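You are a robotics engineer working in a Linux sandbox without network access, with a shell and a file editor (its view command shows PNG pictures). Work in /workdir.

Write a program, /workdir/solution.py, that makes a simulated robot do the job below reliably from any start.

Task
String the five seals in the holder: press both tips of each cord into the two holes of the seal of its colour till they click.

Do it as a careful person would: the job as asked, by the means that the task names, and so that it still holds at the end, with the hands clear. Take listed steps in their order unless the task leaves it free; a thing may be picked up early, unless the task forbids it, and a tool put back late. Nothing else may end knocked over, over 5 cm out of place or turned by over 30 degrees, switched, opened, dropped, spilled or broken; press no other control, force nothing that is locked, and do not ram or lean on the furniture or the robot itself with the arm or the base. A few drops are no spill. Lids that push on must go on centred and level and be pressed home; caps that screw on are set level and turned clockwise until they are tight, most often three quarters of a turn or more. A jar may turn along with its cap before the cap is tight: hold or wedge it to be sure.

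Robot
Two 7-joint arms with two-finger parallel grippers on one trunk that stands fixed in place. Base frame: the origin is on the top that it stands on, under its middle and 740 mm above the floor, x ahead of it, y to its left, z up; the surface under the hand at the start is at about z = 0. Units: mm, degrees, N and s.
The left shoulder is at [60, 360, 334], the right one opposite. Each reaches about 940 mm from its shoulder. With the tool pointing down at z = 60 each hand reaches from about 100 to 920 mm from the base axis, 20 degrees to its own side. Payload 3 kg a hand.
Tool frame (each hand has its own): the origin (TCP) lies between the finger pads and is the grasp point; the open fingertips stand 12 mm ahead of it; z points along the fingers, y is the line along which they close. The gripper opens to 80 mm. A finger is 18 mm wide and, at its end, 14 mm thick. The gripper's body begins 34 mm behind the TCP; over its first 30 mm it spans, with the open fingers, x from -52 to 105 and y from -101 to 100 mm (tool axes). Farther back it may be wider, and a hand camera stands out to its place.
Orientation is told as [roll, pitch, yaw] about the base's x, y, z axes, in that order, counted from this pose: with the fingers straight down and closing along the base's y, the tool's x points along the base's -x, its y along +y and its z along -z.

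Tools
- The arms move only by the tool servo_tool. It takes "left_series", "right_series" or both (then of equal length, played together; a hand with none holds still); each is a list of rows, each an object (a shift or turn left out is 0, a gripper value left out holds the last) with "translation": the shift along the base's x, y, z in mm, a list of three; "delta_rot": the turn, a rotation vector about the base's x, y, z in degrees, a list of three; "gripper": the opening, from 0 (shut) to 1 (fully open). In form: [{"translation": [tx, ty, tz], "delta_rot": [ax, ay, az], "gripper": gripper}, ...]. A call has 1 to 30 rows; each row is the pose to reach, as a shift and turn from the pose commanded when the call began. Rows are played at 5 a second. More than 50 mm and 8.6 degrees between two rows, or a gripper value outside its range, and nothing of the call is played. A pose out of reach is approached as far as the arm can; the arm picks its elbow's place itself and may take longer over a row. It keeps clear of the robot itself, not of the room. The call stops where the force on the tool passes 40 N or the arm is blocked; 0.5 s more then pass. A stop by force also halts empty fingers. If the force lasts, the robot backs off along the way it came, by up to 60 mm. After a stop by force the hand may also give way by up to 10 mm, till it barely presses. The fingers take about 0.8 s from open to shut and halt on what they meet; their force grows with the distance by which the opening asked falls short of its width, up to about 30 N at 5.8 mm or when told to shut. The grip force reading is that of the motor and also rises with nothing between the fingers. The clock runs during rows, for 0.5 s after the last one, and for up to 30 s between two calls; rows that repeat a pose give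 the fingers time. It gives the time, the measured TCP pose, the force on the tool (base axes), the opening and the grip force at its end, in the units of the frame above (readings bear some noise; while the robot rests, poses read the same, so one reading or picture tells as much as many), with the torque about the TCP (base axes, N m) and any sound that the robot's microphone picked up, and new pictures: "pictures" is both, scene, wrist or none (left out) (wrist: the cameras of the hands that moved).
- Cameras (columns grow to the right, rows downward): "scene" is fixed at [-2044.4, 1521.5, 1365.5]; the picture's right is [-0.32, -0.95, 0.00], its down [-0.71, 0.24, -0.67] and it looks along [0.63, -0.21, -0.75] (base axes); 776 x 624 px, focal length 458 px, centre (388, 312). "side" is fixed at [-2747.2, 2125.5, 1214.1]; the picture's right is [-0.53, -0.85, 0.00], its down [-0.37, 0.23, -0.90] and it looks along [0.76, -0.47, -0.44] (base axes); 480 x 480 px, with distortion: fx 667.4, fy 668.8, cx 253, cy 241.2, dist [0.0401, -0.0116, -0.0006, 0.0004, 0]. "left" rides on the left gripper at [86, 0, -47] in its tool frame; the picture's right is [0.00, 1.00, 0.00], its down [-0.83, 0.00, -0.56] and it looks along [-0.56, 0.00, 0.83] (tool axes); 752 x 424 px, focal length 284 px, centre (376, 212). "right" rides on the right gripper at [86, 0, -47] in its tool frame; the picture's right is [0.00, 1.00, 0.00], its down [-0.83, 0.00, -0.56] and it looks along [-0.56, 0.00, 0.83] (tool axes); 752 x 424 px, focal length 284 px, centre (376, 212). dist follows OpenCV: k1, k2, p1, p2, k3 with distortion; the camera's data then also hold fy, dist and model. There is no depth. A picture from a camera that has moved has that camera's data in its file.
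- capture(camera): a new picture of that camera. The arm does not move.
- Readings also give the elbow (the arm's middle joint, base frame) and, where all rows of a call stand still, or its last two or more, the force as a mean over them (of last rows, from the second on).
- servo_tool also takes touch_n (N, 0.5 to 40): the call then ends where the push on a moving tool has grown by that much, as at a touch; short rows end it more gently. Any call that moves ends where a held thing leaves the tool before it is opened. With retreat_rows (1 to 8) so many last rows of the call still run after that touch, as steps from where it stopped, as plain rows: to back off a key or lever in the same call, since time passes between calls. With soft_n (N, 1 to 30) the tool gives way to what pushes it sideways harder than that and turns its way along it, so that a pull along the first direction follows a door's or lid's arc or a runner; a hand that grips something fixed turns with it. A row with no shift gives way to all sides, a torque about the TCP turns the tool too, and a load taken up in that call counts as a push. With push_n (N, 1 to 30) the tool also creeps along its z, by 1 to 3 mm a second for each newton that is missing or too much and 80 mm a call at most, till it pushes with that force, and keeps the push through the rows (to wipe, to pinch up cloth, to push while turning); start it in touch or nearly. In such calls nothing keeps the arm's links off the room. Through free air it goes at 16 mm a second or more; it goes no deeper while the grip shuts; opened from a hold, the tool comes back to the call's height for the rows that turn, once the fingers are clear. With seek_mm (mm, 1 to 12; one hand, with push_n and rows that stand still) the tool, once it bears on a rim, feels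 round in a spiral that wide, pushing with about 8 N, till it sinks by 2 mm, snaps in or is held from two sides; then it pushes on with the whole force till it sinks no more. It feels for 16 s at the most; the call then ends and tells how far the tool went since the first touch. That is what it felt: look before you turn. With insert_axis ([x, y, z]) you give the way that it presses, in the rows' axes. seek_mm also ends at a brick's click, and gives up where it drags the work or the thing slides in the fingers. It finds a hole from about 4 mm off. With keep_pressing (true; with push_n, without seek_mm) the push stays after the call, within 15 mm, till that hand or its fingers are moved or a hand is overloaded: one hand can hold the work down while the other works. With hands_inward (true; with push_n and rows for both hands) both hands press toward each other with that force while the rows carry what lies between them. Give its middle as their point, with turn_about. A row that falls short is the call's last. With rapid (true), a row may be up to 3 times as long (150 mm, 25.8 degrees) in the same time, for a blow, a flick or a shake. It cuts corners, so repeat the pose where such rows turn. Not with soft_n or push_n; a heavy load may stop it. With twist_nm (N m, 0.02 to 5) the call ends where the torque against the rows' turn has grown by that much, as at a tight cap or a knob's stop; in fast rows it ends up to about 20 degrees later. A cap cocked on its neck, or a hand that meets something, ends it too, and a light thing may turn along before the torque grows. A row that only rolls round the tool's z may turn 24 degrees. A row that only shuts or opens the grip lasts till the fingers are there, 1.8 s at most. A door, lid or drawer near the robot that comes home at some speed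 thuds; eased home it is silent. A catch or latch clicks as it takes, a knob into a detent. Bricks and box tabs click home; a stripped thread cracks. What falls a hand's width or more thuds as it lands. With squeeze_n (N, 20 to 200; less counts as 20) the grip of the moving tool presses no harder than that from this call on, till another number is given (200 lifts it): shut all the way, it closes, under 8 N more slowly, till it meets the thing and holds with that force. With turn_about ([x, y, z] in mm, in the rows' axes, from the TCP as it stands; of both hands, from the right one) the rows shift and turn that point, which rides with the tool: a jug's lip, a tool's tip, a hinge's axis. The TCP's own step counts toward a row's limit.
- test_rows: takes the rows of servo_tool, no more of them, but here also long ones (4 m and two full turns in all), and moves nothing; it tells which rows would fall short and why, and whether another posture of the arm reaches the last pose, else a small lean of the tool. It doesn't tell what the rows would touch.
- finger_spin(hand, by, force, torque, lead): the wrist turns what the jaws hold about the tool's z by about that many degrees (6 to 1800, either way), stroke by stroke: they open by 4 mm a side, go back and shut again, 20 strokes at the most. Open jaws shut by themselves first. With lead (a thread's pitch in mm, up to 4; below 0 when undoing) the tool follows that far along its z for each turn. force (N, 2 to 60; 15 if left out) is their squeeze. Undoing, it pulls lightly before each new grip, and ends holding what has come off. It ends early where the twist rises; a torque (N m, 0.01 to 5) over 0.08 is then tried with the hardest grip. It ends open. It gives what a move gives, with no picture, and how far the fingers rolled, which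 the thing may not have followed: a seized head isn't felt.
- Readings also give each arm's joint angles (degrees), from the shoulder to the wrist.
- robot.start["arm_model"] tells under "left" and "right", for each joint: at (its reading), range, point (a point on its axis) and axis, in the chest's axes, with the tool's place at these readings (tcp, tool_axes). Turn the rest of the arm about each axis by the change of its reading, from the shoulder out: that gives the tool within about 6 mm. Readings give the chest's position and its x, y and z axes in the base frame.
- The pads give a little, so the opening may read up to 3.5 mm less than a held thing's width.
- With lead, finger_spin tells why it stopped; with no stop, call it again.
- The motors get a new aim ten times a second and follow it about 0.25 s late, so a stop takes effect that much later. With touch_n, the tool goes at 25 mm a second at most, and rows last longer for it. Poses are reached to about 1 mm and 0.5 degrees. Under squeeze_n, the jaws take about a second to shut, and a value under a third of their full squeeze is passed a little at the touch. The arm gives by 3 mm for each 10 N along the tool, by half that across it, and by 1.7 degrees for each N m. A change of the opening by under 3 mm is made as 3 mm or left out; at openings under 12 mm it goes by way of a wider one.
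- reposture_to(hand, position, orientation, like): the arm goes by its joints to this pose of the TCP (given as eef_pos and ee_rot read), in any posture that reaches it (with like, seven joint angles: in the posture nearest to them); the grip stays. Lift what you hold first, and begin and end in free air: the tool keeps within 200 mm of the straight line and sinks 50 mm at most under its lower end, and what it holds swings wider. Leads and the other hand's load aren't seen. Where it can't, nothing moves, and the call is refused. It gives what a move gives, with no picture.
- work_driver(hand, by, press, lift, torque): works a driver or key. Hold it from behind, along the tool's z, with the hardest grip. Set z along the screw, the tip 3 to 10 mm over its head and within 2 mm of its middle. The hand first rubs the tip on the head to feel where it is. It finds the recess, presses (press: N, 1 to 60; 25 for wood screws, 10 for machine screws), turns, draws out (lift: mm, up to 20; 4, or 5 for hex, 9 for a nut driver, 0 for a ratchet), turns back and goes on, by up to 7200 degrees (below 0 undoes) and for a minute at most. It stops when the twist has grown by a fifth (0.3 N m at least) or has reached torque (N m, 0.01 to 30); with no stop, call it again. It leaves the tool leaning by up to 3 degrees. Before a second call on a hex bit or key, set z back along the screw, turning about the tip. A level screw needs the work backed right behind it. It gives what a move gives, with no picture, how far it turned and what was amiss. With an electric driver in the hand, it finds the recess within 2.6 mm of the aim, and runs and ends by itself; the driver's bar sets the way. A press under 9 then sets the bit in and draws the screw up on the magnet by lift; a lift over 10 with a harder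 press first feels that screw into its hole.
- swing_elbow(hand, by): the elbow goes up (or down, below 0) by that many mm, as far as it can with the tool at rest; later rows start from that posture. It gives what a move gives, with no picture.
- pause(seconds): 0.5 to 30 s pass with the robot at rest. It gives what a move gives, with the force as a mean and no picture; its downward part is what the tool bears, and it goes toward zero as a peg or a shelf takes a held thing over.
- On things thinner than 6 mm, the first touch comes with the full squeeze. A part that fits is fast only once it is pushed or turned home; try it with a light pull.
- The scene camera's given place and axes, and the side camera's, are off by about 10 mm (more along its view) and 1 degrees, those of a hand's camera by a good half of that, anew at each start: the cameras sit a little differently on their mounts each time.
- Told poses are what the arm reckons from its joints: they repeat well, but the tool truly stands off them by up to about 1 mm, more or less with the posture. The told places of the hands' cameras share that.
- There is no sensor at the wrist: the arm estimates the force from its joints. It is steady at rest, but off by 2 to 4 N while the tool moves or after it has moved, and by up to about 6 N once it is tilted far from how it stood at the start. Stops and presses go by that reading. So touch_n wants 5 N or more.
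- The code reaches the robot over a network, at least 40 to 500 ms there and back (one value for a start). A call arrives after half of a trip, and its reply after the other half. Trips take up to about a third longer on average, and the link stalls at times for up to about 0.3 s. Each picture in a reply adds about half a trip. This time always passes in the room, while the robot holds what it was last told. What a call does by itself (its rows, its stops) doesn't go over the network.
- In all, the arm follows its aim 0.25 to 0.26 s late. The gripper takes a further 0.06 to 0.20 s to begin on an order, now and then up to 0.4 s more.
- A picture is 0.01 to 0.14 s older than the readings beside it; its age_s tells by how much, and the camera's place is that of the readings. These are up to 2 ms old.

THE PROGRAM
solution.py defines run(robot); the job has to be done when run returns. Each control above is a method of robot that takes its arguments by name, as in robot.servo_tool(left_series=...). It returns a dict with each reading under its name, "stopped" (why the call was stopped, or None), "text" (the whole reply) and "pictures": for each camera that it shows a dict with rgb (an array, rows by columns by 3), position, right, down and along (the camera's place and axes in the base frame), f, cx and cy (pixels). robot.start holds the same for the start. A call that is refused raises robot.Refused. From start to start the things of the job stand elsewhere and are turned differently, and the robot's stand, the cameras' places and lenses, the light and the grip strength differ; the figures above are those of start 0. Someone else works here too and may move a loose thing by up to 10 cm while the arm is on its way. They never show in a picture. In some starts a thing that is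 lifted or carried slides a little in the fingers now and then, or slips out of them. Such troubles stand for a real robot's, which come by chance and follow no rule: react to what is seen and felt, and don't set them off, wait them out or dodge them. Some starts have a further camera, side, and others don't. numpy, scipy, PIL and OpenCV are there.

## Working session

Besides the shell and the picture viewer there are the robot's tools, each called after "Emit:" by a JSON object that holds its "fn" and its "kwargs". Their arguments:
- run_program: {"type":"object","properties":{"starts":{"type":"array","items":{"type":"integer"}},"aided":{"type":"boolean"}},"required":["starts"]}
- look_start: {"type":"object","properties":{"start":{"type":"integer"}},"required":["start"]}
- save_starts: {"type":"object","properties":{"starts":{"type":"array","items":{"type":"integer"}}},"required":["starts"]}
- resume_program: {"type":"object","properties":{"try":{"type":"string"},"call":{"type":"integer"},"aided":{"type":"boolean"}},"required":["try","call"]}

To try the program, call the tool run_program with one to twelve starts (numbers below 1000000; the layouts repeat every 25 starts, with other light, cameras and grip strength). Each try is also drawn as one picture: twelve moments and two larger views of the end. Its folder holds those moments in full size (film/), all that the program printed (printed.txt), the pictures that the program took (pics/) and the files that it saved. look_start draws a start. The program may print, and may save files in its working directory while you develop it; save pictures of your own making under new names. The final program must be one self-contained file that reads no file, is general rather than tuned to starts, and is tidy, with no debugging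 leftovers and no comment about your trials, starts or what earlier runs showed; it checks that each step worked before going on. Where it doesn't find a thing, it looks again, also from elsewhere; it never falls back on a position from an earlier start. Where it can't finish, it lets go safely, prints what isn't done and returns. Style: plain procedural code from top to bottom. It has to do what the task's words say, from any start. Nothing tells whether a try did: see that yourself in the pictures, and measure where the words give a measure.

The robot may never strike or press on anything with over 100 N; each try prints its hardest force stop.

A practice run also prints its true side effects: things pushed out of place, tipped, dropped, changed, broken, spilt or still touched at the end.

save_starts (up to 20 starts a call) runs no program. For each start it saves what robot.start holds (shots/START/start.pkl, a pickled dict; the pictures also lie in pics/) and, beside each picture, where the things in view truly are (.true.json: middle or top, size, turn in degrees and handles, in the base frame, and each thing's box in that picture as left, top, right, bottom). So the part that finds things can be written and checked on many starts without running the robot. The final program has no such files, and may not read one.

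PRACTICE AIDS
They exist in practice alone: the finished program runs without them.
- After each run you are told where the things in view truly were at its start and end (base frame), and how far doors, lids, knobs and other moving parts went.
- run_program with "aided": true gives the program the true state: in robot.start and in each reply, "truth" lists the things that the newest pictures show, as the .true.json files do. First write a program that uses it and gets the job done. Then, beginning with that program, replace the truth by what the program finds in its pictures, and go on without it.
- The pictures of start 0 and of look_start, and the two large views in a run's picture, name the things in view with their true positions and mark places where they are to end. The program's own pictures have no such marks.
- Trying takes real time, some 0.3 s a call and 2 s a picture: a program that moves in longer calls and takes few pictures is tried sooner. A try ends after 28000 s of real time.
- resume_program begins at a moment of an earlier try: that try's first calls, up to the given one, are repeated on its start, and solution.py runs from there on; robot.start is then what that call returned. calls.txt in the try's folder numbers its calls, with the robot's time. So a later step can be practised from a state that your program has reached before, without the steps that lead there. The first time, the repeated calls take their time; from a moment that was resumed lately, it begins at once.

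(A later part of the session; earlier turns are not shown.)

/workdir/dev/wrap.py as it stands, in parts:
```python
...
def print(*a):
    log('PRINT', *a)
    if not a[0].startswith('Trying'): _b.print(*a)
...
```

Emit:
{"fn": "run_program", "kwargs": {"starts": [361,362,363,364,365,366,367,368,369,370,371,372]}}

```text
start 361: the program ran to its end; ended at 1597 s after 973 calls; force stops 0; side effects: none; picture: runs/040_start361/film.png
truly, at the start (base frame, mm): red cord middle [108.0, -34.0, 2.0]; gold cord middle [66.0, 203.0, 2.0]; blue cord middle [57.0, -138.0, 2.0]; green cord middle [80.0, 124.0, 2.0]; white cord middle [106.0, 53.0, 2.0]; seal chart middle [443.0, 32.0, 89.0], turned -76.0 degrees; box of seals middle [516.0, 600.0, 50.0], turned -85.0 degrees; white seal middle [271.0, -130.0, 31.0], turned -90.0 degrees; green seal middle [271.0, -50.0, 31.0], turned -90.0 degrees; blue seal middle [271.0, 30.0, 31.0], turned -90.0 degrees; red seal middle [271.0, 190.0, 31.0], turned -90.0 degrees; gold seal middle [271.0, 110.0, 31.0], turned -90.0 degrees; green cord cone middle [556.0, -470.0, 84.0], turned -90.0 degrees
truly, at the end (base frame, mm): red cord middle [239.0, 203.0, 65.0]; red cord tip middle [271.0, 201.0, 60.0], turned -125.0 degrees; red cord tip middle [271.0, 180.0, 60.0], turned 99.0 degrees; gold cord middle [245.0, 133.0, 65.0]; gold cord tip middle [271.0, 121.0, 60.0], turned 78.0 degrees; blue cord middle [297.0, 15.0, 58.0]; blue cord tip middle [271.0, 19.0, 60.0], turned -64.0 degrees; green cord middle [291.0, -24.0, 64.0]; green cord tip middle [271.0, -60.0, 60.0], turned -100.0 degrees; green cord tip middle [271.0, -39.0, 60.0], turned 79.0 degrees; white cord middle [254.0, -102.0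, 55.0]; white cord tip middle [271.0, -141.0, 60.0], turned 17.0 degrees; white cord tip middle [270.0, -120.0, 60.0], turned -162.0 degrees; green cord cone middle [556.0, -470.0, 84.0], turned -90.0 degrees; white cord cone middle [506.0, -590.0, 84.0], turned -90.0 degrees; box of seals middle [516.0, 600.0, 50.0], turned -85.0 degrees
All five seals are strung.

start 362: the program ran to its end; ended at 1180 s after 900 calls; force stops 0; side effects: none; picture: runs/040_start362/film.png
truly, at the start (base frame, mm): box of seals middle [516.0, 600.0, 50.0], turned -85.0 degrees; seal chart middle [479.0, 90.0, 89.0], turned -95.0 degrees; white seal middle [271.0, -130.0, 31.0], turned -90.0 degrees; red seal middle [271.0, 190.0, 31.0], turned -90.0 degrees; green seal middle [271.0, -50.0, 31.0], turned -90.0 degrees; blue seal middle [271.0, 30.0, 31.0], turned -90.0 degrees; gold seal middle [271.0, 110.0, 31.0], turned -90.0 degrees
truly, at the end (base frame, mm): red cord middle [253.0, 220.0, 65.0]; red cord tip middle [271.0, 201.0, 60.0], turned -81.0 degrees; gold cord middle [255.0, 99.0, 58.0]; gold cord tip middle [271.0, 121.0, 60.0], turned -71.0 degrees; blue cord middle [236.0, 37.0, 62.0]; blue cord tip middle [271.0, 40.0, 60.0], turned 26.0 degrees; blue cord tip middle [271.0, 19.0, 60.0], turned -106.0 degrees; green cord middle [293.0, -33.0, 65.0]; green cord tip middle [271.0, -40.0, 60.0], turned -146.0 degrees; green cord tip middle [271.0, -61.0, 60.0], turned 170.0 degrees; white cord middle [293.0, -105.0, 52.0]; white cord tip middle [271.0, -141.0, 60.0], turned 150.0 degrees; white cord tip middle [271.0, -120.0, 60.0], turned 62.0 degrees; green cord cone middle [556.0, -470.0, 84.0], turned -90.0 degrees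; white cord cone middle [506.0, -590.0, 84.0], turned -90.0 degrees; box of seals middle [516.0, 600.0, 50.0], turned -85.0 degrees
All five seals are strung.

start 363: the program ran to its end; ended at 1435 s after 1050 calls; force stops 0; side effects: none; picture: runs/040_start363/film.png
truly, at the start (base frame, mm): seal chart middle [481.0, 14.0, 89.0], turned -114.0 degrees; red seal middle [271.0, 190.0, 31.0], turned -90.0 degrees; green seal middle [271.0, -50.0, 31.0], turned -90.0 degrees; white seal middle [271.0, -130.0, 31.0], turned -90.0 degrees; blue seal middle [271.0, 30.0, 31.0], turned -90.0 degrees; box of seals middle [516.0, 600.0, 50.0], turned -85.0 degrees; green cord cone middle [556.0, -470.0, 84.0], turned -90.0 degrees
truly, at the end (base frame, mm): red cord middle [237.0, 192.0, 65.0]; red cord tip middle [271.0, 180.0, 60.0], turned 107.0 degrees; red cord tip middle [272.0, 201.0, 60.0], turned -34.0 degrees; gold cord middle [244.0, 98.0, 58.0]; gold cord tip middle [271.0, 121.0, 60.0], turned -163.0 degrees; gold cord tip middle [271.0, 100.0, 60.0], turned 27.0 degrees; blue cord middle [263.0, -7.0, 68.0]; blue cord tip middle [271.0, 19.0, 60.0], turned -73.0 degrees; blue cord tip middle [271.0, 40.0, 60.0], turned -27.0 degrees; green cord middle [293.0, -76.0, 51.0]; green cord tip middle [271.0, -60.0, 60.0], turned 65.0 degrees; green cord tip middle [271.0, -39.0, 60.0], turned 55.0 degrees; white cord middle [262.0, -98.0, 69.0]; white cord tip middle [271.0, -120.0, 60.0], turned 153.0 degrees; white cord tip middle [271.0, -141.0, 60.0], turned -11.0 degrees; green cord cone middle [556.0, -470.0, 84.0], turned -90.0 degrees
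Trying again: the arm finds no way to its next posture.
Trying again: the arm finds no way to its next posture.
All five seals are strung.

start 364: the program ran to its end; ended at 1393 s after 1069 calls; force stops 0; side effects: none; picture: runs/040_start364/film.png
truly, at the start (base frame, mm): seal chart middle [537.0, -70.0, 89.0], turned -92.0 degrees; green cord cone middle [556.0, -570.0, 84.0], turned -90.0 degrees; white cord cone middle [506.0, -690.0, 84.0], turned -90.0 degrees; green seal middle [271.0, -150.0, 31.0], turned -90.0 degrees; white seal middle [271.0, -230.0, 31.0], turned -90.0 degrees
truly, at the end (base frame, mm): red cord middle [262.0, 123.0, 62.0]; red cord tip middle [271.0, 79.0, 60.0], turned 62.0 degrees; red cord tip middle [271.0, 100.0, 60.0], turned 107.0 degrees; gold cord middle [288.0, 38.0, 58.0]; gold cord tip middle [271.0, 0.0, 60.0], turned -63.0 degrees; gold cord tip middle [271.0, 21.0, 61.0], turned 116.0 degrees; blue cord middle [282.0, -78.0, 72.0]; blue cord tip middle [271.0, -80.0, 60.0], turned 9.0 degrees; blue cord tip middle [271.0, -59.0, 60.0], turned 148.0 degrees; green cord middle [253.0, -124.0, 62.0]; green cord tip middle [271.0, -139.0, 60.0], turned 17.0 degrees; green cord tip middle [271.0, -160.0, 60.0], turned -118.0 degrees; white cord middle [260.0, -233.0, 63.0]; white cord tip middle [271.0, -220.0, 61.0], turned -154.0 degrees; white cord tip middle [271.0, -241.0, 60.0], turned -9.0 degrees; green cord cone middle [556.0, -570.0, 84.0], turned -90.0 degrees
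All five seals are strung.

start 365: the program ran to its end; ended at 1649 s after 1112 calls; force stops 0; side effects: none; picture: runs/040_start365/film.png
truly, at the start (base frame, mm): seal chart middle [471.0, 5.0, 89.0], turned -107.0 degrees; green seal middle [271.0, -50.0, 31.0], turned -90.0 degrees; white seal middle [271.0, -130.0, 31.0], turned -90.0 degrees; blue seal middle [271.0, 30.0, 31.0], turned -90.0 degrees; box of seals middle [516.0, 600.0, 50.0], turned -85.0 degrees; gold seal middle [271.0, 110.0, 31.0], turned -90.0 degrees; red seal middle [271.0, 190.0, 31.0], turned -90.0 degrees
truly, at the end (base frame, mm): red cord middle [236.0, 190.0, 66.0]; red cord tip middle [271.0, 179.0, 60.0], turned 106.0 degrees; red cord tip middle [271.0, 200.0, 60.0], turned 10.0 degrees; gold cord middle [292.0, 133.0, 62.0]; gold cord tip middle [271.0, 99.0, 60.0], turned 25.0 degrees; gold cord tip middle [271.0, 120.0, 61.0], turned -62.0 degrees; blue cord middle [249.0, 58.0, 63.0]; blue cord tip middle [271.0, 19.0, 60.0], turned 117.0 degrees; blue cord tip middle [271.0, 40.0, 60.0], turned 78.0 degrees; green cord middle [250.0, -30.0, 57.0]; green cord tip middle [271.0, -39.0, 60.0], turned -29.0 degrees; green cord tip middle [271.0, -60.0, 60.0], turned -73.0 degrees; white cord middle [246.0, -117.0, 59.0]; white cord tip middle [271.0, -141.0, 60.0], turned -152.0 degrees; white cord tip middle [271.0, -120.0, 60.0], turned -19.0 degrees; green cord cone middle [556.0, -470.0, 84.0], turned -90.0 degrees
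Trying again: a white tip is not in its hole.
Trying again: the arm finds no way to its next posture.
All five seals are strung.

start 366: the program ran to its end; ended at 1528 s after 940 calls; force stops 0; side effects: none; picture: runs/040_start366/film.png
truly, at the start (base frame, mm): seal chart middle [483.0, -58.0, 89.0], turned -111.0 degrees; white seal middle [271.0, -230.0, 31.0], turned -90.0 degrees; blue seal middle [271.0, -70.0, 31.0], turned -90.0 degrees; green cord cone middle [556.0, -570.0, 84.0], turned -90.0 degrees; gold seal middle [271.0, 10.0, 31.0], turned -90.0 degrees; green seal middle [271.0, -150.0, 31.0], turned -90.0 degrees; white cord cone middle [506.0, -690.0, 84.0], turned -90.0 degrees
truly, at the end (base frame, mm): red cord middle [302.0, 107.0, 60.0]; red cord tip middle [271.0, 79.0, 60.0], turned 72.0 degrees; red cord tip middle [271.0, 100.0, 60.0], turned 118.0 degrees; gold cord middle [256.0, 42.0, 64.0]; gold cord tip middle [271.0, 20.0, 61.0], turned -154.0 degrees; gold cord tip middle [271.0, -1.0, 60.0], turned 125.0 degrees; blue cord middle [294.0, -57.0, 57.0]; blue cord tip middle [271.0, -60.0, 60.0], turned 62.0 degrees; green cord middle [257.0, -117.0, 65.0]; green cord tip middle [271.0, -161.0, 60.0], turned 151.0 degrees; green cord tip middle [271.0, -140.0, 60.0], turned 61.0 degrees; white cord middle [294.0, -206.0, 63.0]; white cord tip middle [271.0, -241.0, 60.0], turned 118.0 degrees; white cord tip middle [271.0, -220.0, 60.0], turned 163.0 degrees; green cord cone middle [556.0, -570.0, 84.0], turned -90.0 degrees; box of seals middle [516.0, 500.0, 50.0], turned -85.0 degrees
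All five seals are strung.

start 367: the program ran to its end; ended at 1425 s after 919 calls; force stops 0; side effects: none; picture: runs/040_start367/film.png
truly, at the start (base frame, mm): seal chart middle [477.0, -101.0, 89.0], turned -110.0 degrees; green seal middle [271.0, -50.0, 31.0], turned -90.0 degrees; white seal middle [271.0, -130.0, 31.0], turned -90.0 degrees; blue seal middle [271.0, 30.0, 31.0], turned -90.0 degrees; gold seal middle [271.0, 110.0, 31.0], turned -90.0 degrees; box of seals middle [516.0, 600.0, 50.0], turned -85.0 degrees; red seal middle [271.0, 190.0, 31.0], turned -90.0 degrees
truly, at the end (base frame, mm): red cord middle [283.0, 222.0, 51.0]; red cord tip middle [271.0, 201.0, 61.0], turned -125.0 degrees; red cord tip middle [271.0, 180.0, 60.0], turned 149.0 degrees; gold cord middle [250.0, 140.0, 66.0]; gold cord tip middle [271.0, 121.0, 60.0], turned 62.0 degrees; blue cord middle [238.0, 24.0, 58.0]; blue cord tip middle [271.0, 19.0, 60.0], turned 156.0 degrees; blue cord tip middle [271.0, 40.0, 60.0], turned 9.0 degrees; green cord middle [278.0, -9.0, 71.0]; green cord tip middle [271.0, -40.0, 60.0], turned 10.0 degrees; green cord tip middle [271.0, -61.0, 60.0], turned -73.0 degrees; white cord middle [260.0, -100.0, 56.0]; white cord tip middle [271.0, -141.0, 60.0], turned 63.0 degrees; white cord tip middle [271.0, -120.0, 60.0], turned 107.0 degrees; green cord cone middle [556.0, -470.0, 84.0], turned -90.0 degrees; white cord cone middle [506.0, -590.0, 84.0], turned -90.0 degrees
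All five seals are strung.

start 368: the program ran to its end; ended at 1162 s after 923 calls; force stops 0; side effects: none; picture: runs/040_start368/film.png
truly, at the start (base frame, mm): seal chart middle [476.0, -17.0, 89.0], turned -100.0 degrees; box of seals middle [516.0, 600.0, 50.0], turned -85.0 degrees; green cord cone middle [556.0, -470.0, 84.0], turned -90.0 degrees; blue seal middle [271.0, 30.0, 31.0], turned -90.0 degrees; white seal middle [271.0, -130.0, 31.0], turned -90.0 degrees
truly, at the end (base frame, mm): red cord middle [254.0, 210.0, 59.0]; red cord tip middle [271.0, 180.0, 60.0], turned 73.0 degrees; red cord tip middle [271.0, 200.0, 60.0], turned -64.0 degrees; gold cord tip middle [271.0, 121.0, 60.0], turned 117.0 degrees; blue cord middle [245.0, 45.0, 57.0]; blue cord tip middle [271.0, 19.0, 60.0], turned 163.0 degrees; green cord middle [262.0, -15.0, 66.0]; green cord tip middle [271.0, -60.0, 60.0], turned -119.0 degrees; green cord tip middle [272.0, -39.0, 60.0], turned 55.0 degrees; white cord middle [260.0, -95.0, 65.0]; white cord tip middle [271.0, -141.0, 60.0], turned -72.0 degrees; white cord tip middle [271.0, -120.0, 60.0], turned 107.0 degrees; green cord cone middle [556.0, -470.0, 84.0], turned -90.0 degrees; white cord cone middle [506.0, -590.0, 84.0], turned -90.0 degrees; box of seals middle [516.0, 600.0, 50.0], turned -85.0 degrees
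All five seals are strung.

start 369: the program ran to its end; ended at 1235 s after 985 calls; force stops 0; side effects: none; picture: runs/040_start369/film.png
truly, at the start (base frame, mm): red cord middle [143.0, -25.0, 2.0]; red cord tip middle [214.0, -36.0, 4.0], turned -115.0 degrees; red cord tip middle [197.0, -71.0, 4.0], turned -115.0 degrees; gold cord middle [123.0, 166.0, 2.0]; gold cord tip middle [193.0, 180.0, 4.0], turned -63.0 degrees; blue cord middle [85.0, -126.0, 2.0]; blue cord tip middle [150.0, -97.0, 4.0], turned -82.0 degrees; blue cord tip middle [156.0, -135.0, 4.0], turned -82.0 degrees; green cord middle [72.0, 107.0, 3.0]; green cord tip middle [137.0, 118.0, 4.0], turned -84.0 degrees; green cord tip middle [139.0, 76.0, 4.0], turned -87.0 degrees; white cord middle [100.0, 51.0, 2.0]; white cord tip middle [171.0, 42.0, 4.0], turned -111.0 degrees; white cord tip middle [156.0, 6.0, 4.0], turned -112.0 degrees; seal chart middle [492.0, -48.0, 89.0], turned -76.0 degrees; green cord cone middle [556.0, -470.0, 84.0], turned -90.0 degrees
truly, at the end (base frame, mm): red cord middle [236.0, 197.0, 67.0]; red cord tip middle [271.0, 180.0, 61.0], turned 61.0 degrees; red cord tip middle [271.0, 201.0, 60.0], turned -34.0 degrees; gold cord middle [280.0, 145.0, 69.0]; blue cord middle [240.0, 47.0, 60.0]; blue cord tip middle [271.0, 19.0, 60.0], turned -103.0 degrees; blue cord tip middle [271.0, 40.0, 60.0], turned -141.0 degrees; green cord middle [261.0, -21.0, 58.0]; green cord tip middle [271.0, -39.0, 60.0], turned 17.0 degrees; green cord tip middle [271.0, -60.0, 60.0], turned 16.0 degrees; white cord middle [293.0, -104.0, 62.0]; white cord tip middle [271.0, -141.0, 60.0], turned 117.0 degrees; white cord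 tip middle [271.0, -120.0, 61.0], turned -63.0 degrees; green cord cone middle [556.0, -470.0, 84.0], turned -90.0 degrees; white cord cone middle [506.0, -590.0, 84.0], turned -90.0 degrees; box of seals middle [516.0, 600.0, 50.0], turned -85.0 degrees
All five seals are strung.

start 370: the program ran to its end; ended at 1603 s after 1055 calls; force stops 0; side effects: none; picture: runs/040_start370/film.png
truly, at the start (base frame, mm): seal chart middle [483.0, 83.0, 89.0], turned -109.0 degrees; box of seals middle [516.0, 600.0, 50.0], turned -85.0 degrees; red seal middle [271.0, 190.0, 31.0], turned -90.0 degrees; white seal middle [271.0, -130.0, 31.0], turned -90.0 degrees; green seal middle [271.0, -50.0, 31.0], turned -90.0 degrees; blue seal middle [271.0, 30.0, 31.0], turned -90.0 degrees; green cord cone middle [556.0, -470.0, 84.0], turned -90.0 degrees
truly, at the end (base frame, mm): red cord middle [237.0, 198.0, 66.0]; red cord tip middle [271.0, 180.0, 60.0], turned 62.0 degrees; red cord tip middle [271.0, 201.0, 60.0], turned -35.0 degrees; gold cord middle [244.0, 130.0, 60.0]; gold cord tip middle [271.0, 120.0, 60.0], turned -161.0 degrees; gold cord tip middle [271.0, 99.0, 61.0], turned 108.0 degrees; blue cord middle [259.0, 66.0, 66.0]; blue cord tip middle [271.0, 41.0, 60.0], turned -74.0 degrees; blue cord tip middle [271.0, 20.0, 60.0], turned 107.0 degrees; green cord middle [241.0, -69.0, 61.0]; green cord tip middle [271.0, -39.0, 60.0], turned -80.0 degrees; green cord tip middle [271.0, -60.0, 60.0], turned -71.0 degrees; white cord middle [287.0, -99.0, 70.0]; white cord tip middle [271.0, -120.0, 60.0], turned 28.0 degrees; white cord tip middle [271.0, -141.0, 60.0], turned -17.0 degrees; green cord cone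 middle [556.0, -470.0, 84.0], turned -90.0 degrees
Trying again: the arm finds no way to its next posture.
Trying again: the gold tip cannot be taken as it lies.
Trying again: the gold tip cannot be taken as it lies.
Trying again: the gold tip cannot be taken as it lies.
All five seals are strung.

start 371: the program ran to its end; ended at 1550 s after 961 calls; force stops 0; side effects: none; picture: runs/040_start371/film.png
truly, at the start (base frame, mm): red cord middle [282.0, 30.0, 26.0]; gold cord middle [31.0, 85.0, 2.0]; gold cord tip middle [107.0, 112.0, 4.0], turned -86.0 degrees; gold cord tip middle [90.0, 67.0, 4.0], turned -75.0 degrees; blue cord middle [132.0, -88.0, 2.0]; green cord middle [132.0, 122.0, 2.0]; green cord tip middle [190.0, 154.0, 4.0], turned -66.0 degrees; white cord middle [113.0, 56.0, 2.0]; box of seals middle [516.0, 600.0, 50.0], turned -85.0 degrees; seal chart middle [497.0, 166.0, 89.0], turned -80.0 degrees; white seal middle [271.0, -130.0, 31.0], turned -90.0 degrees; green seal middle [271.0, -50.0, 31.0], turned -90.0 degrees; red seal middle [271.0, 190.0, 31.0], turned -90.0 degrees; blue seal middle [271.0, 30.0, 31.0], turned -90.0 degrees; green cord cone middle [556.0, -470.0, 84.0], turned -90.0 degrees; gold seal middle [271.0, 110.0, 31.0], turned -90.0 degrees
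truly, at the end (base frame, mm): red cord middle [238.0, 199.0, 66.0]; red cord tip middle [271.0, 200.0, 60.0], turned 162.0 degrees; red cord tip middle [271.0, 179.0, 60.0], turned -108.0 degrees; gold cord middle [259.0, 80.0, 60.0]; gold cord tip middle [271.0, 121.0, 60.0], turned -15.0 degrees; gold cord tip middle [271.0, 100.0, 60.0], turned -54.0 degrees; blue cord middle [238.0, 40.0, 59.0]; blue cord tip middle [271.0, 20.0, 60.0], turned -16.0 degrees; blue cord tip middle [271.0, 41.0, 60.0], turned -108.0 degrees; green cord middle [242.0, -38.0, 62.0]; green cord tip middle [271.0, -61.0, 60.0], turned 124.0 degrees; green cord tip middle [271.0, -40.0, 61.0], turned -55.0 degrees; white cord middle [256.0, -98.0, 61.0]; white cord tip middle [271.0, -120.0, 60.0], turned 15.0 degrees; white cord tip middle [271.0, -141.0, 60.0], turned -163.0 degrees; green cord cone middle [556.0, -470.0, 84.0], turned -90.0 degrees
Trying again: the arm finds no way to its next posture.
All five seals are strung.

start 372: the program ran to its end; ended at 1220 s after 915 calls; force stops 1, the hardest at 40 N; side effects: none; picture: runs/040_start372/film.png
truly, at the start (base frame, mm): seal chart middle [429.0, 34.0, 89.0], turned -104.0 degrees; gold seal middle [271.0, 110.0, 31.0], turned -90.0 degrees; green seal middle [271.0, -50.0, 31.0], turned -90.0 degrees; white seal middle [271.0, -130.0, 31.0], turned -90.0 degrees; box of seals middle [516.0, 600.0, 50.0], turned -85.0 degrees; green cord cone middle [556.0, -470.0, 84.0], turned -90.0 degrees
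truly, at the end (base frame, mm): red cord middle [290.0, 181.0, 53.0]; red cord tip middle [271.0, 180.0, 60.0], turned -30.0 degrees; red cord tip middle [271.0, 200.0, 60.0], turned 9.0 degrees; gold cord middle [267.0, 144.0, 65.0]; gold cord tip middle [271.0, 99.0, 60.0], turned 106.0 degrees; gold cord tip middle [271.0, 120.0, 60.0], turned 107.0 degrees; blue cord middle [239.0, 40.0, 56.0]; blue cord tip middle [271.0, 20.0, 60.0], turned 71.0 degrees; blue cord tip middle [271.0, 41.0, 60.0], turned -64.0 degrees; green cord middle [250.0, -71.0, 58.0]; green cord tip middle [271.0, -40.0, 60.0], turned -117.0 degrees; green cord tip middle [271.0, -61.0, 60.0], turned 101.0 degrees; white cord middle [246.0, -149.0, 63.0]; white cord tip middle [271.0, -120.0, 60.0], turned 64.0 degrees; white cord tip middle [271.0, -141.0, 60.0], turned 64.0 degrees; green cord cone middle [556.0, -470.0, 84.0], turned -90.0 degrees
All five seals are strung.
```

```bash
cd /workdir && python3 - <<'E'
import glob,re,os,cv2,numpy as np
num=lambda f:int(re.findall(r'\d+',os.path.basename(f))[0])
for name,runs in (('/tmp/v.png',(361,362,366)),('/tmp/w.png',(367,368,369))):
    rows=[]
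    for s in runs:
        p=sorted(glob.glob('runs/040_start%d/pics/*.png'%s),key=num)[-15:-1:2]
        ims=[]
        for f in p:
            im=cv2.resize(cv2.imread(f)[60:280,296:456],None,fx=1.6,fy=1.6,interpolation=cv2.INTER_CUBIC)
            cv2.putText(im,'%d c%d'%(s,num(f)),(4,16),0,0.5,(0,255,255),1); ims.append(im)
        rows.append(np.hstack(ims))
    cv2.imwrite(name,np.vstack(rows))
E
grep -viE "^[0-9]+ [0-9.]+ s [a-z_]+$" runs/040_start372/calls.txt | head -5
```

```text
(no output)
```

View /tmp/v.png

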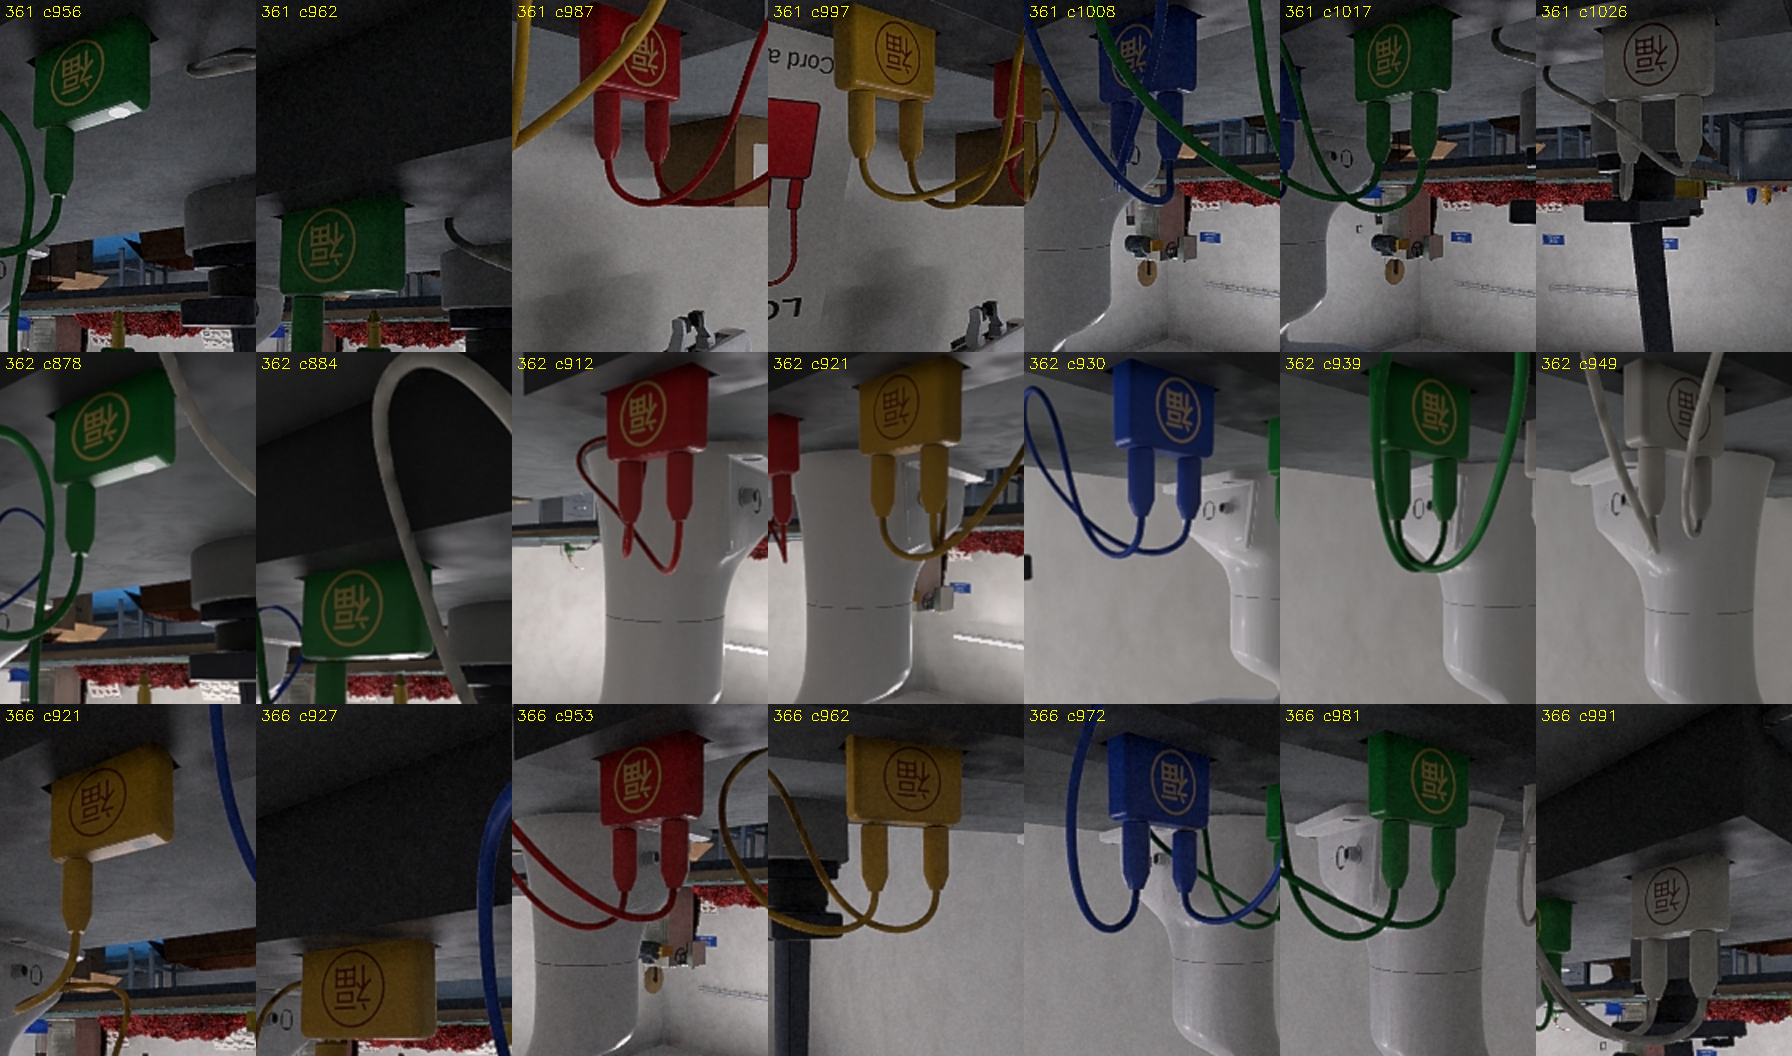

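View /tmp/w.png

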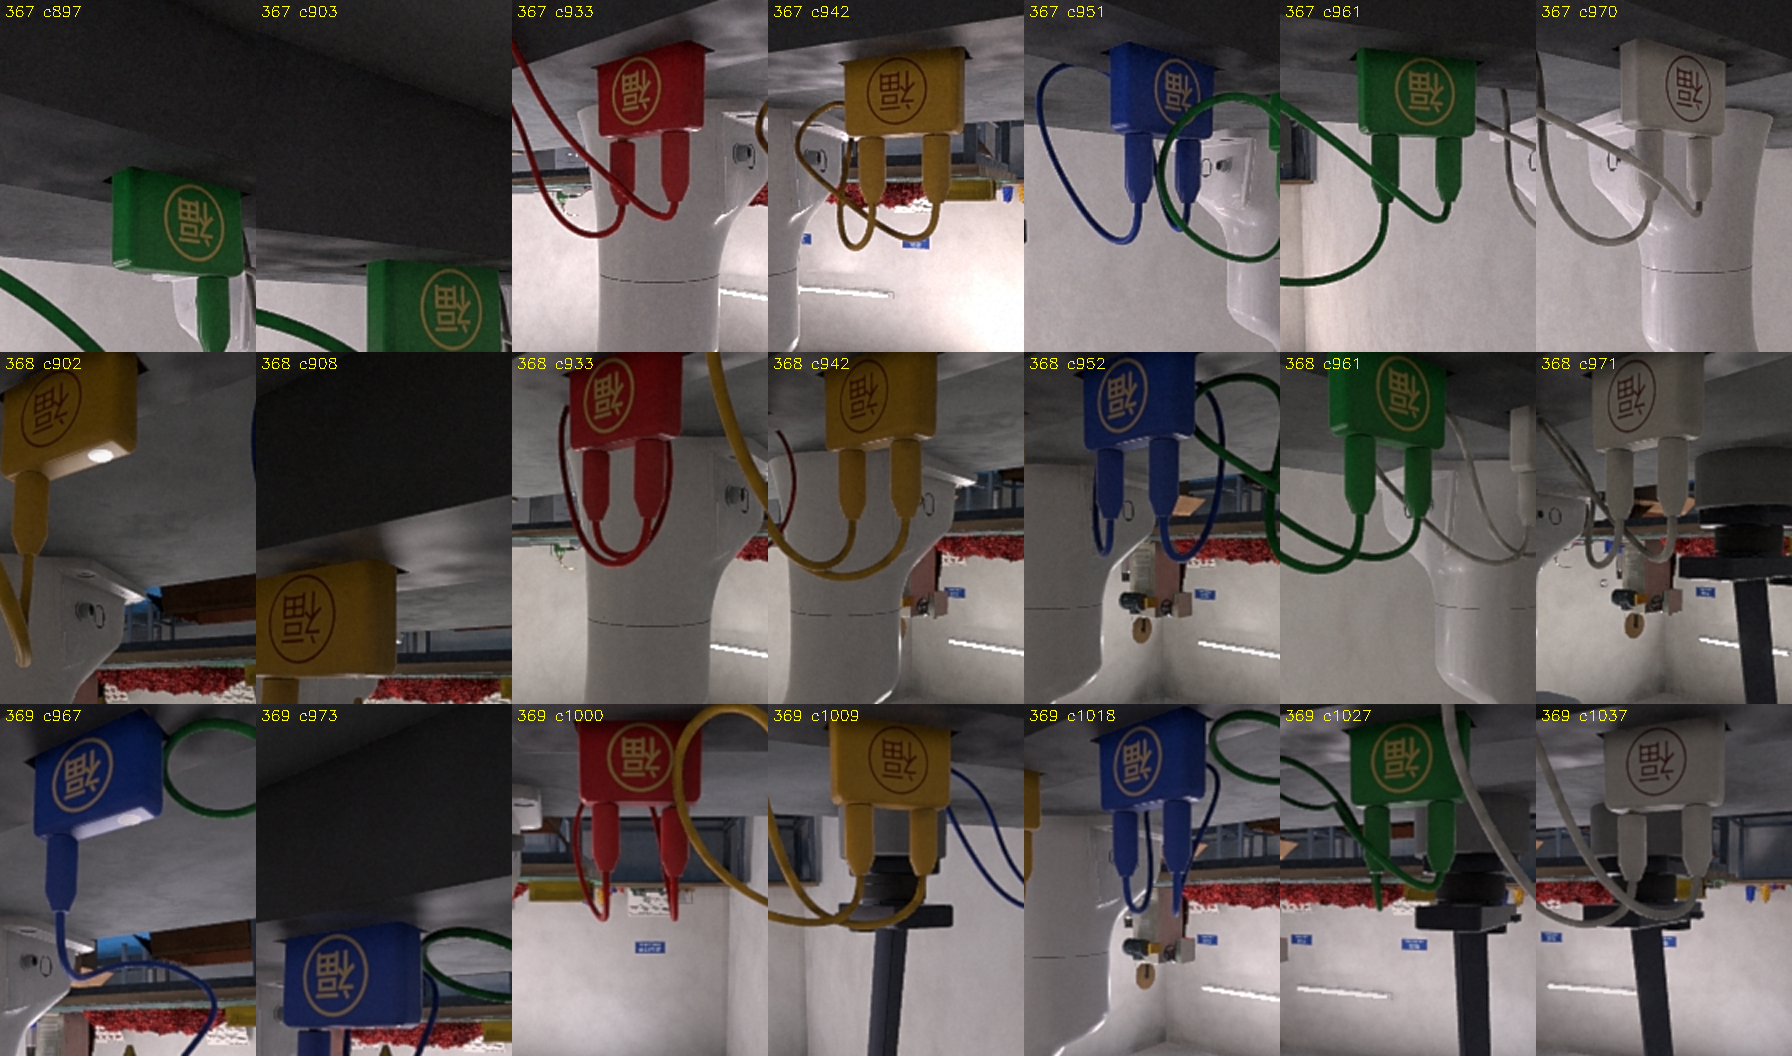

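```bash
cd /workdir && cat runs/040_start365/printed.txt; cat runs/040_start372/printed.txt; python3 - <<'E'
import glob,re,os,cv2,json,numpy as np
num=lambda f:int(re.findall(r'\d+',os.path.basename(f))[0])
p=sorted(glob.glob('runs/040_start365/pics/*.png'),key=num)
print(len(p))
ims=[]
for f in p[8:]:
    im=cv2.resize(cv2.imread(f),None,fx=0.22,fy=0.22,interpolation=cv2.INTER_AREA)
    cv2.putText(im,str(num(f)),(2,12),0,0.4,(0,255,255),1); ims.append(im)
n=11
while len(ims)%n: ims.append(ims[0]*0)
cv2.imwrite('/tmp/v.png',np.vstack([np.hstack(ims[i:i+n]) for i in range(0,len(ims),n)]))
E
```

```text
Trying again: a white tip is not in its hole.
Trying again: the arm finds no way to its next posture.
All five seals are strung.
All five seals are strung.
158
```

View /tmp/v.png

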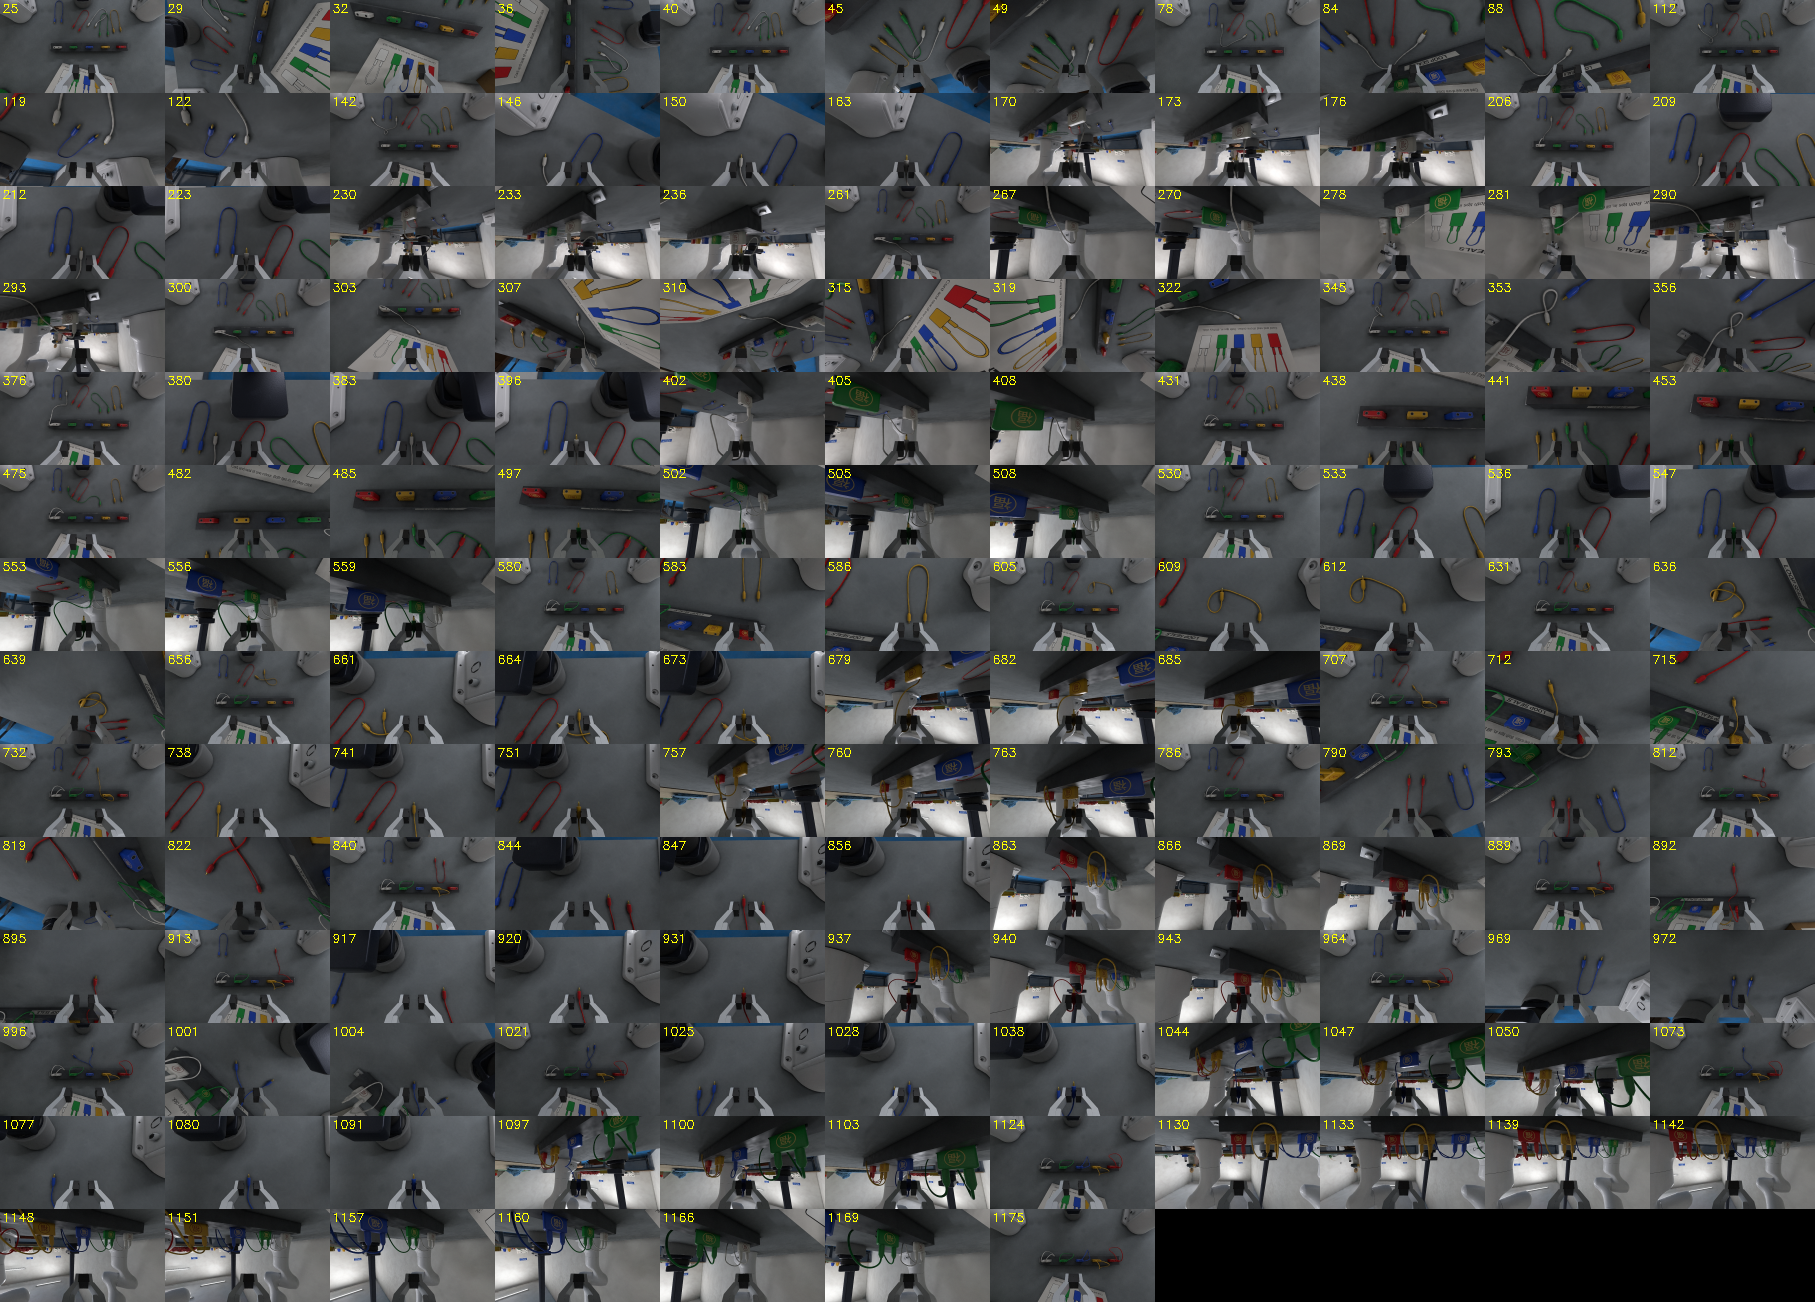

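```bash
cd /workdir && md5sum solution.py runs/039_start349/solution.py runs/040_start372/solution.py && grep -cE "open\(|pickle|truth|#D" solution.py; grep -l "Trying again" runs/039_*/printed.txt runs/040_*/printed.txt | wc -l; cat runs/039_*/printed.txt runs/040_*/printed.txt | sort | uniq -c
```

```text
b4405e803953c919093e22ed0aadaaa4  solution.py
b4405e803953c919093e22ed0aadaaa4  runs/039_start349/solution.py
b4405e803953c919093e22ed0aadaaa4  runs/040_start372/solution.py
0
11
     24 All five seals are strung.
      1 Trying again: a white tip is not in its hole.
      3 Trying again: something lies under the fingers.
      9 Trying again: the arm finds no way to its next posture.
      4 Trying again: the gold tip cannot be taken as it lies.
```

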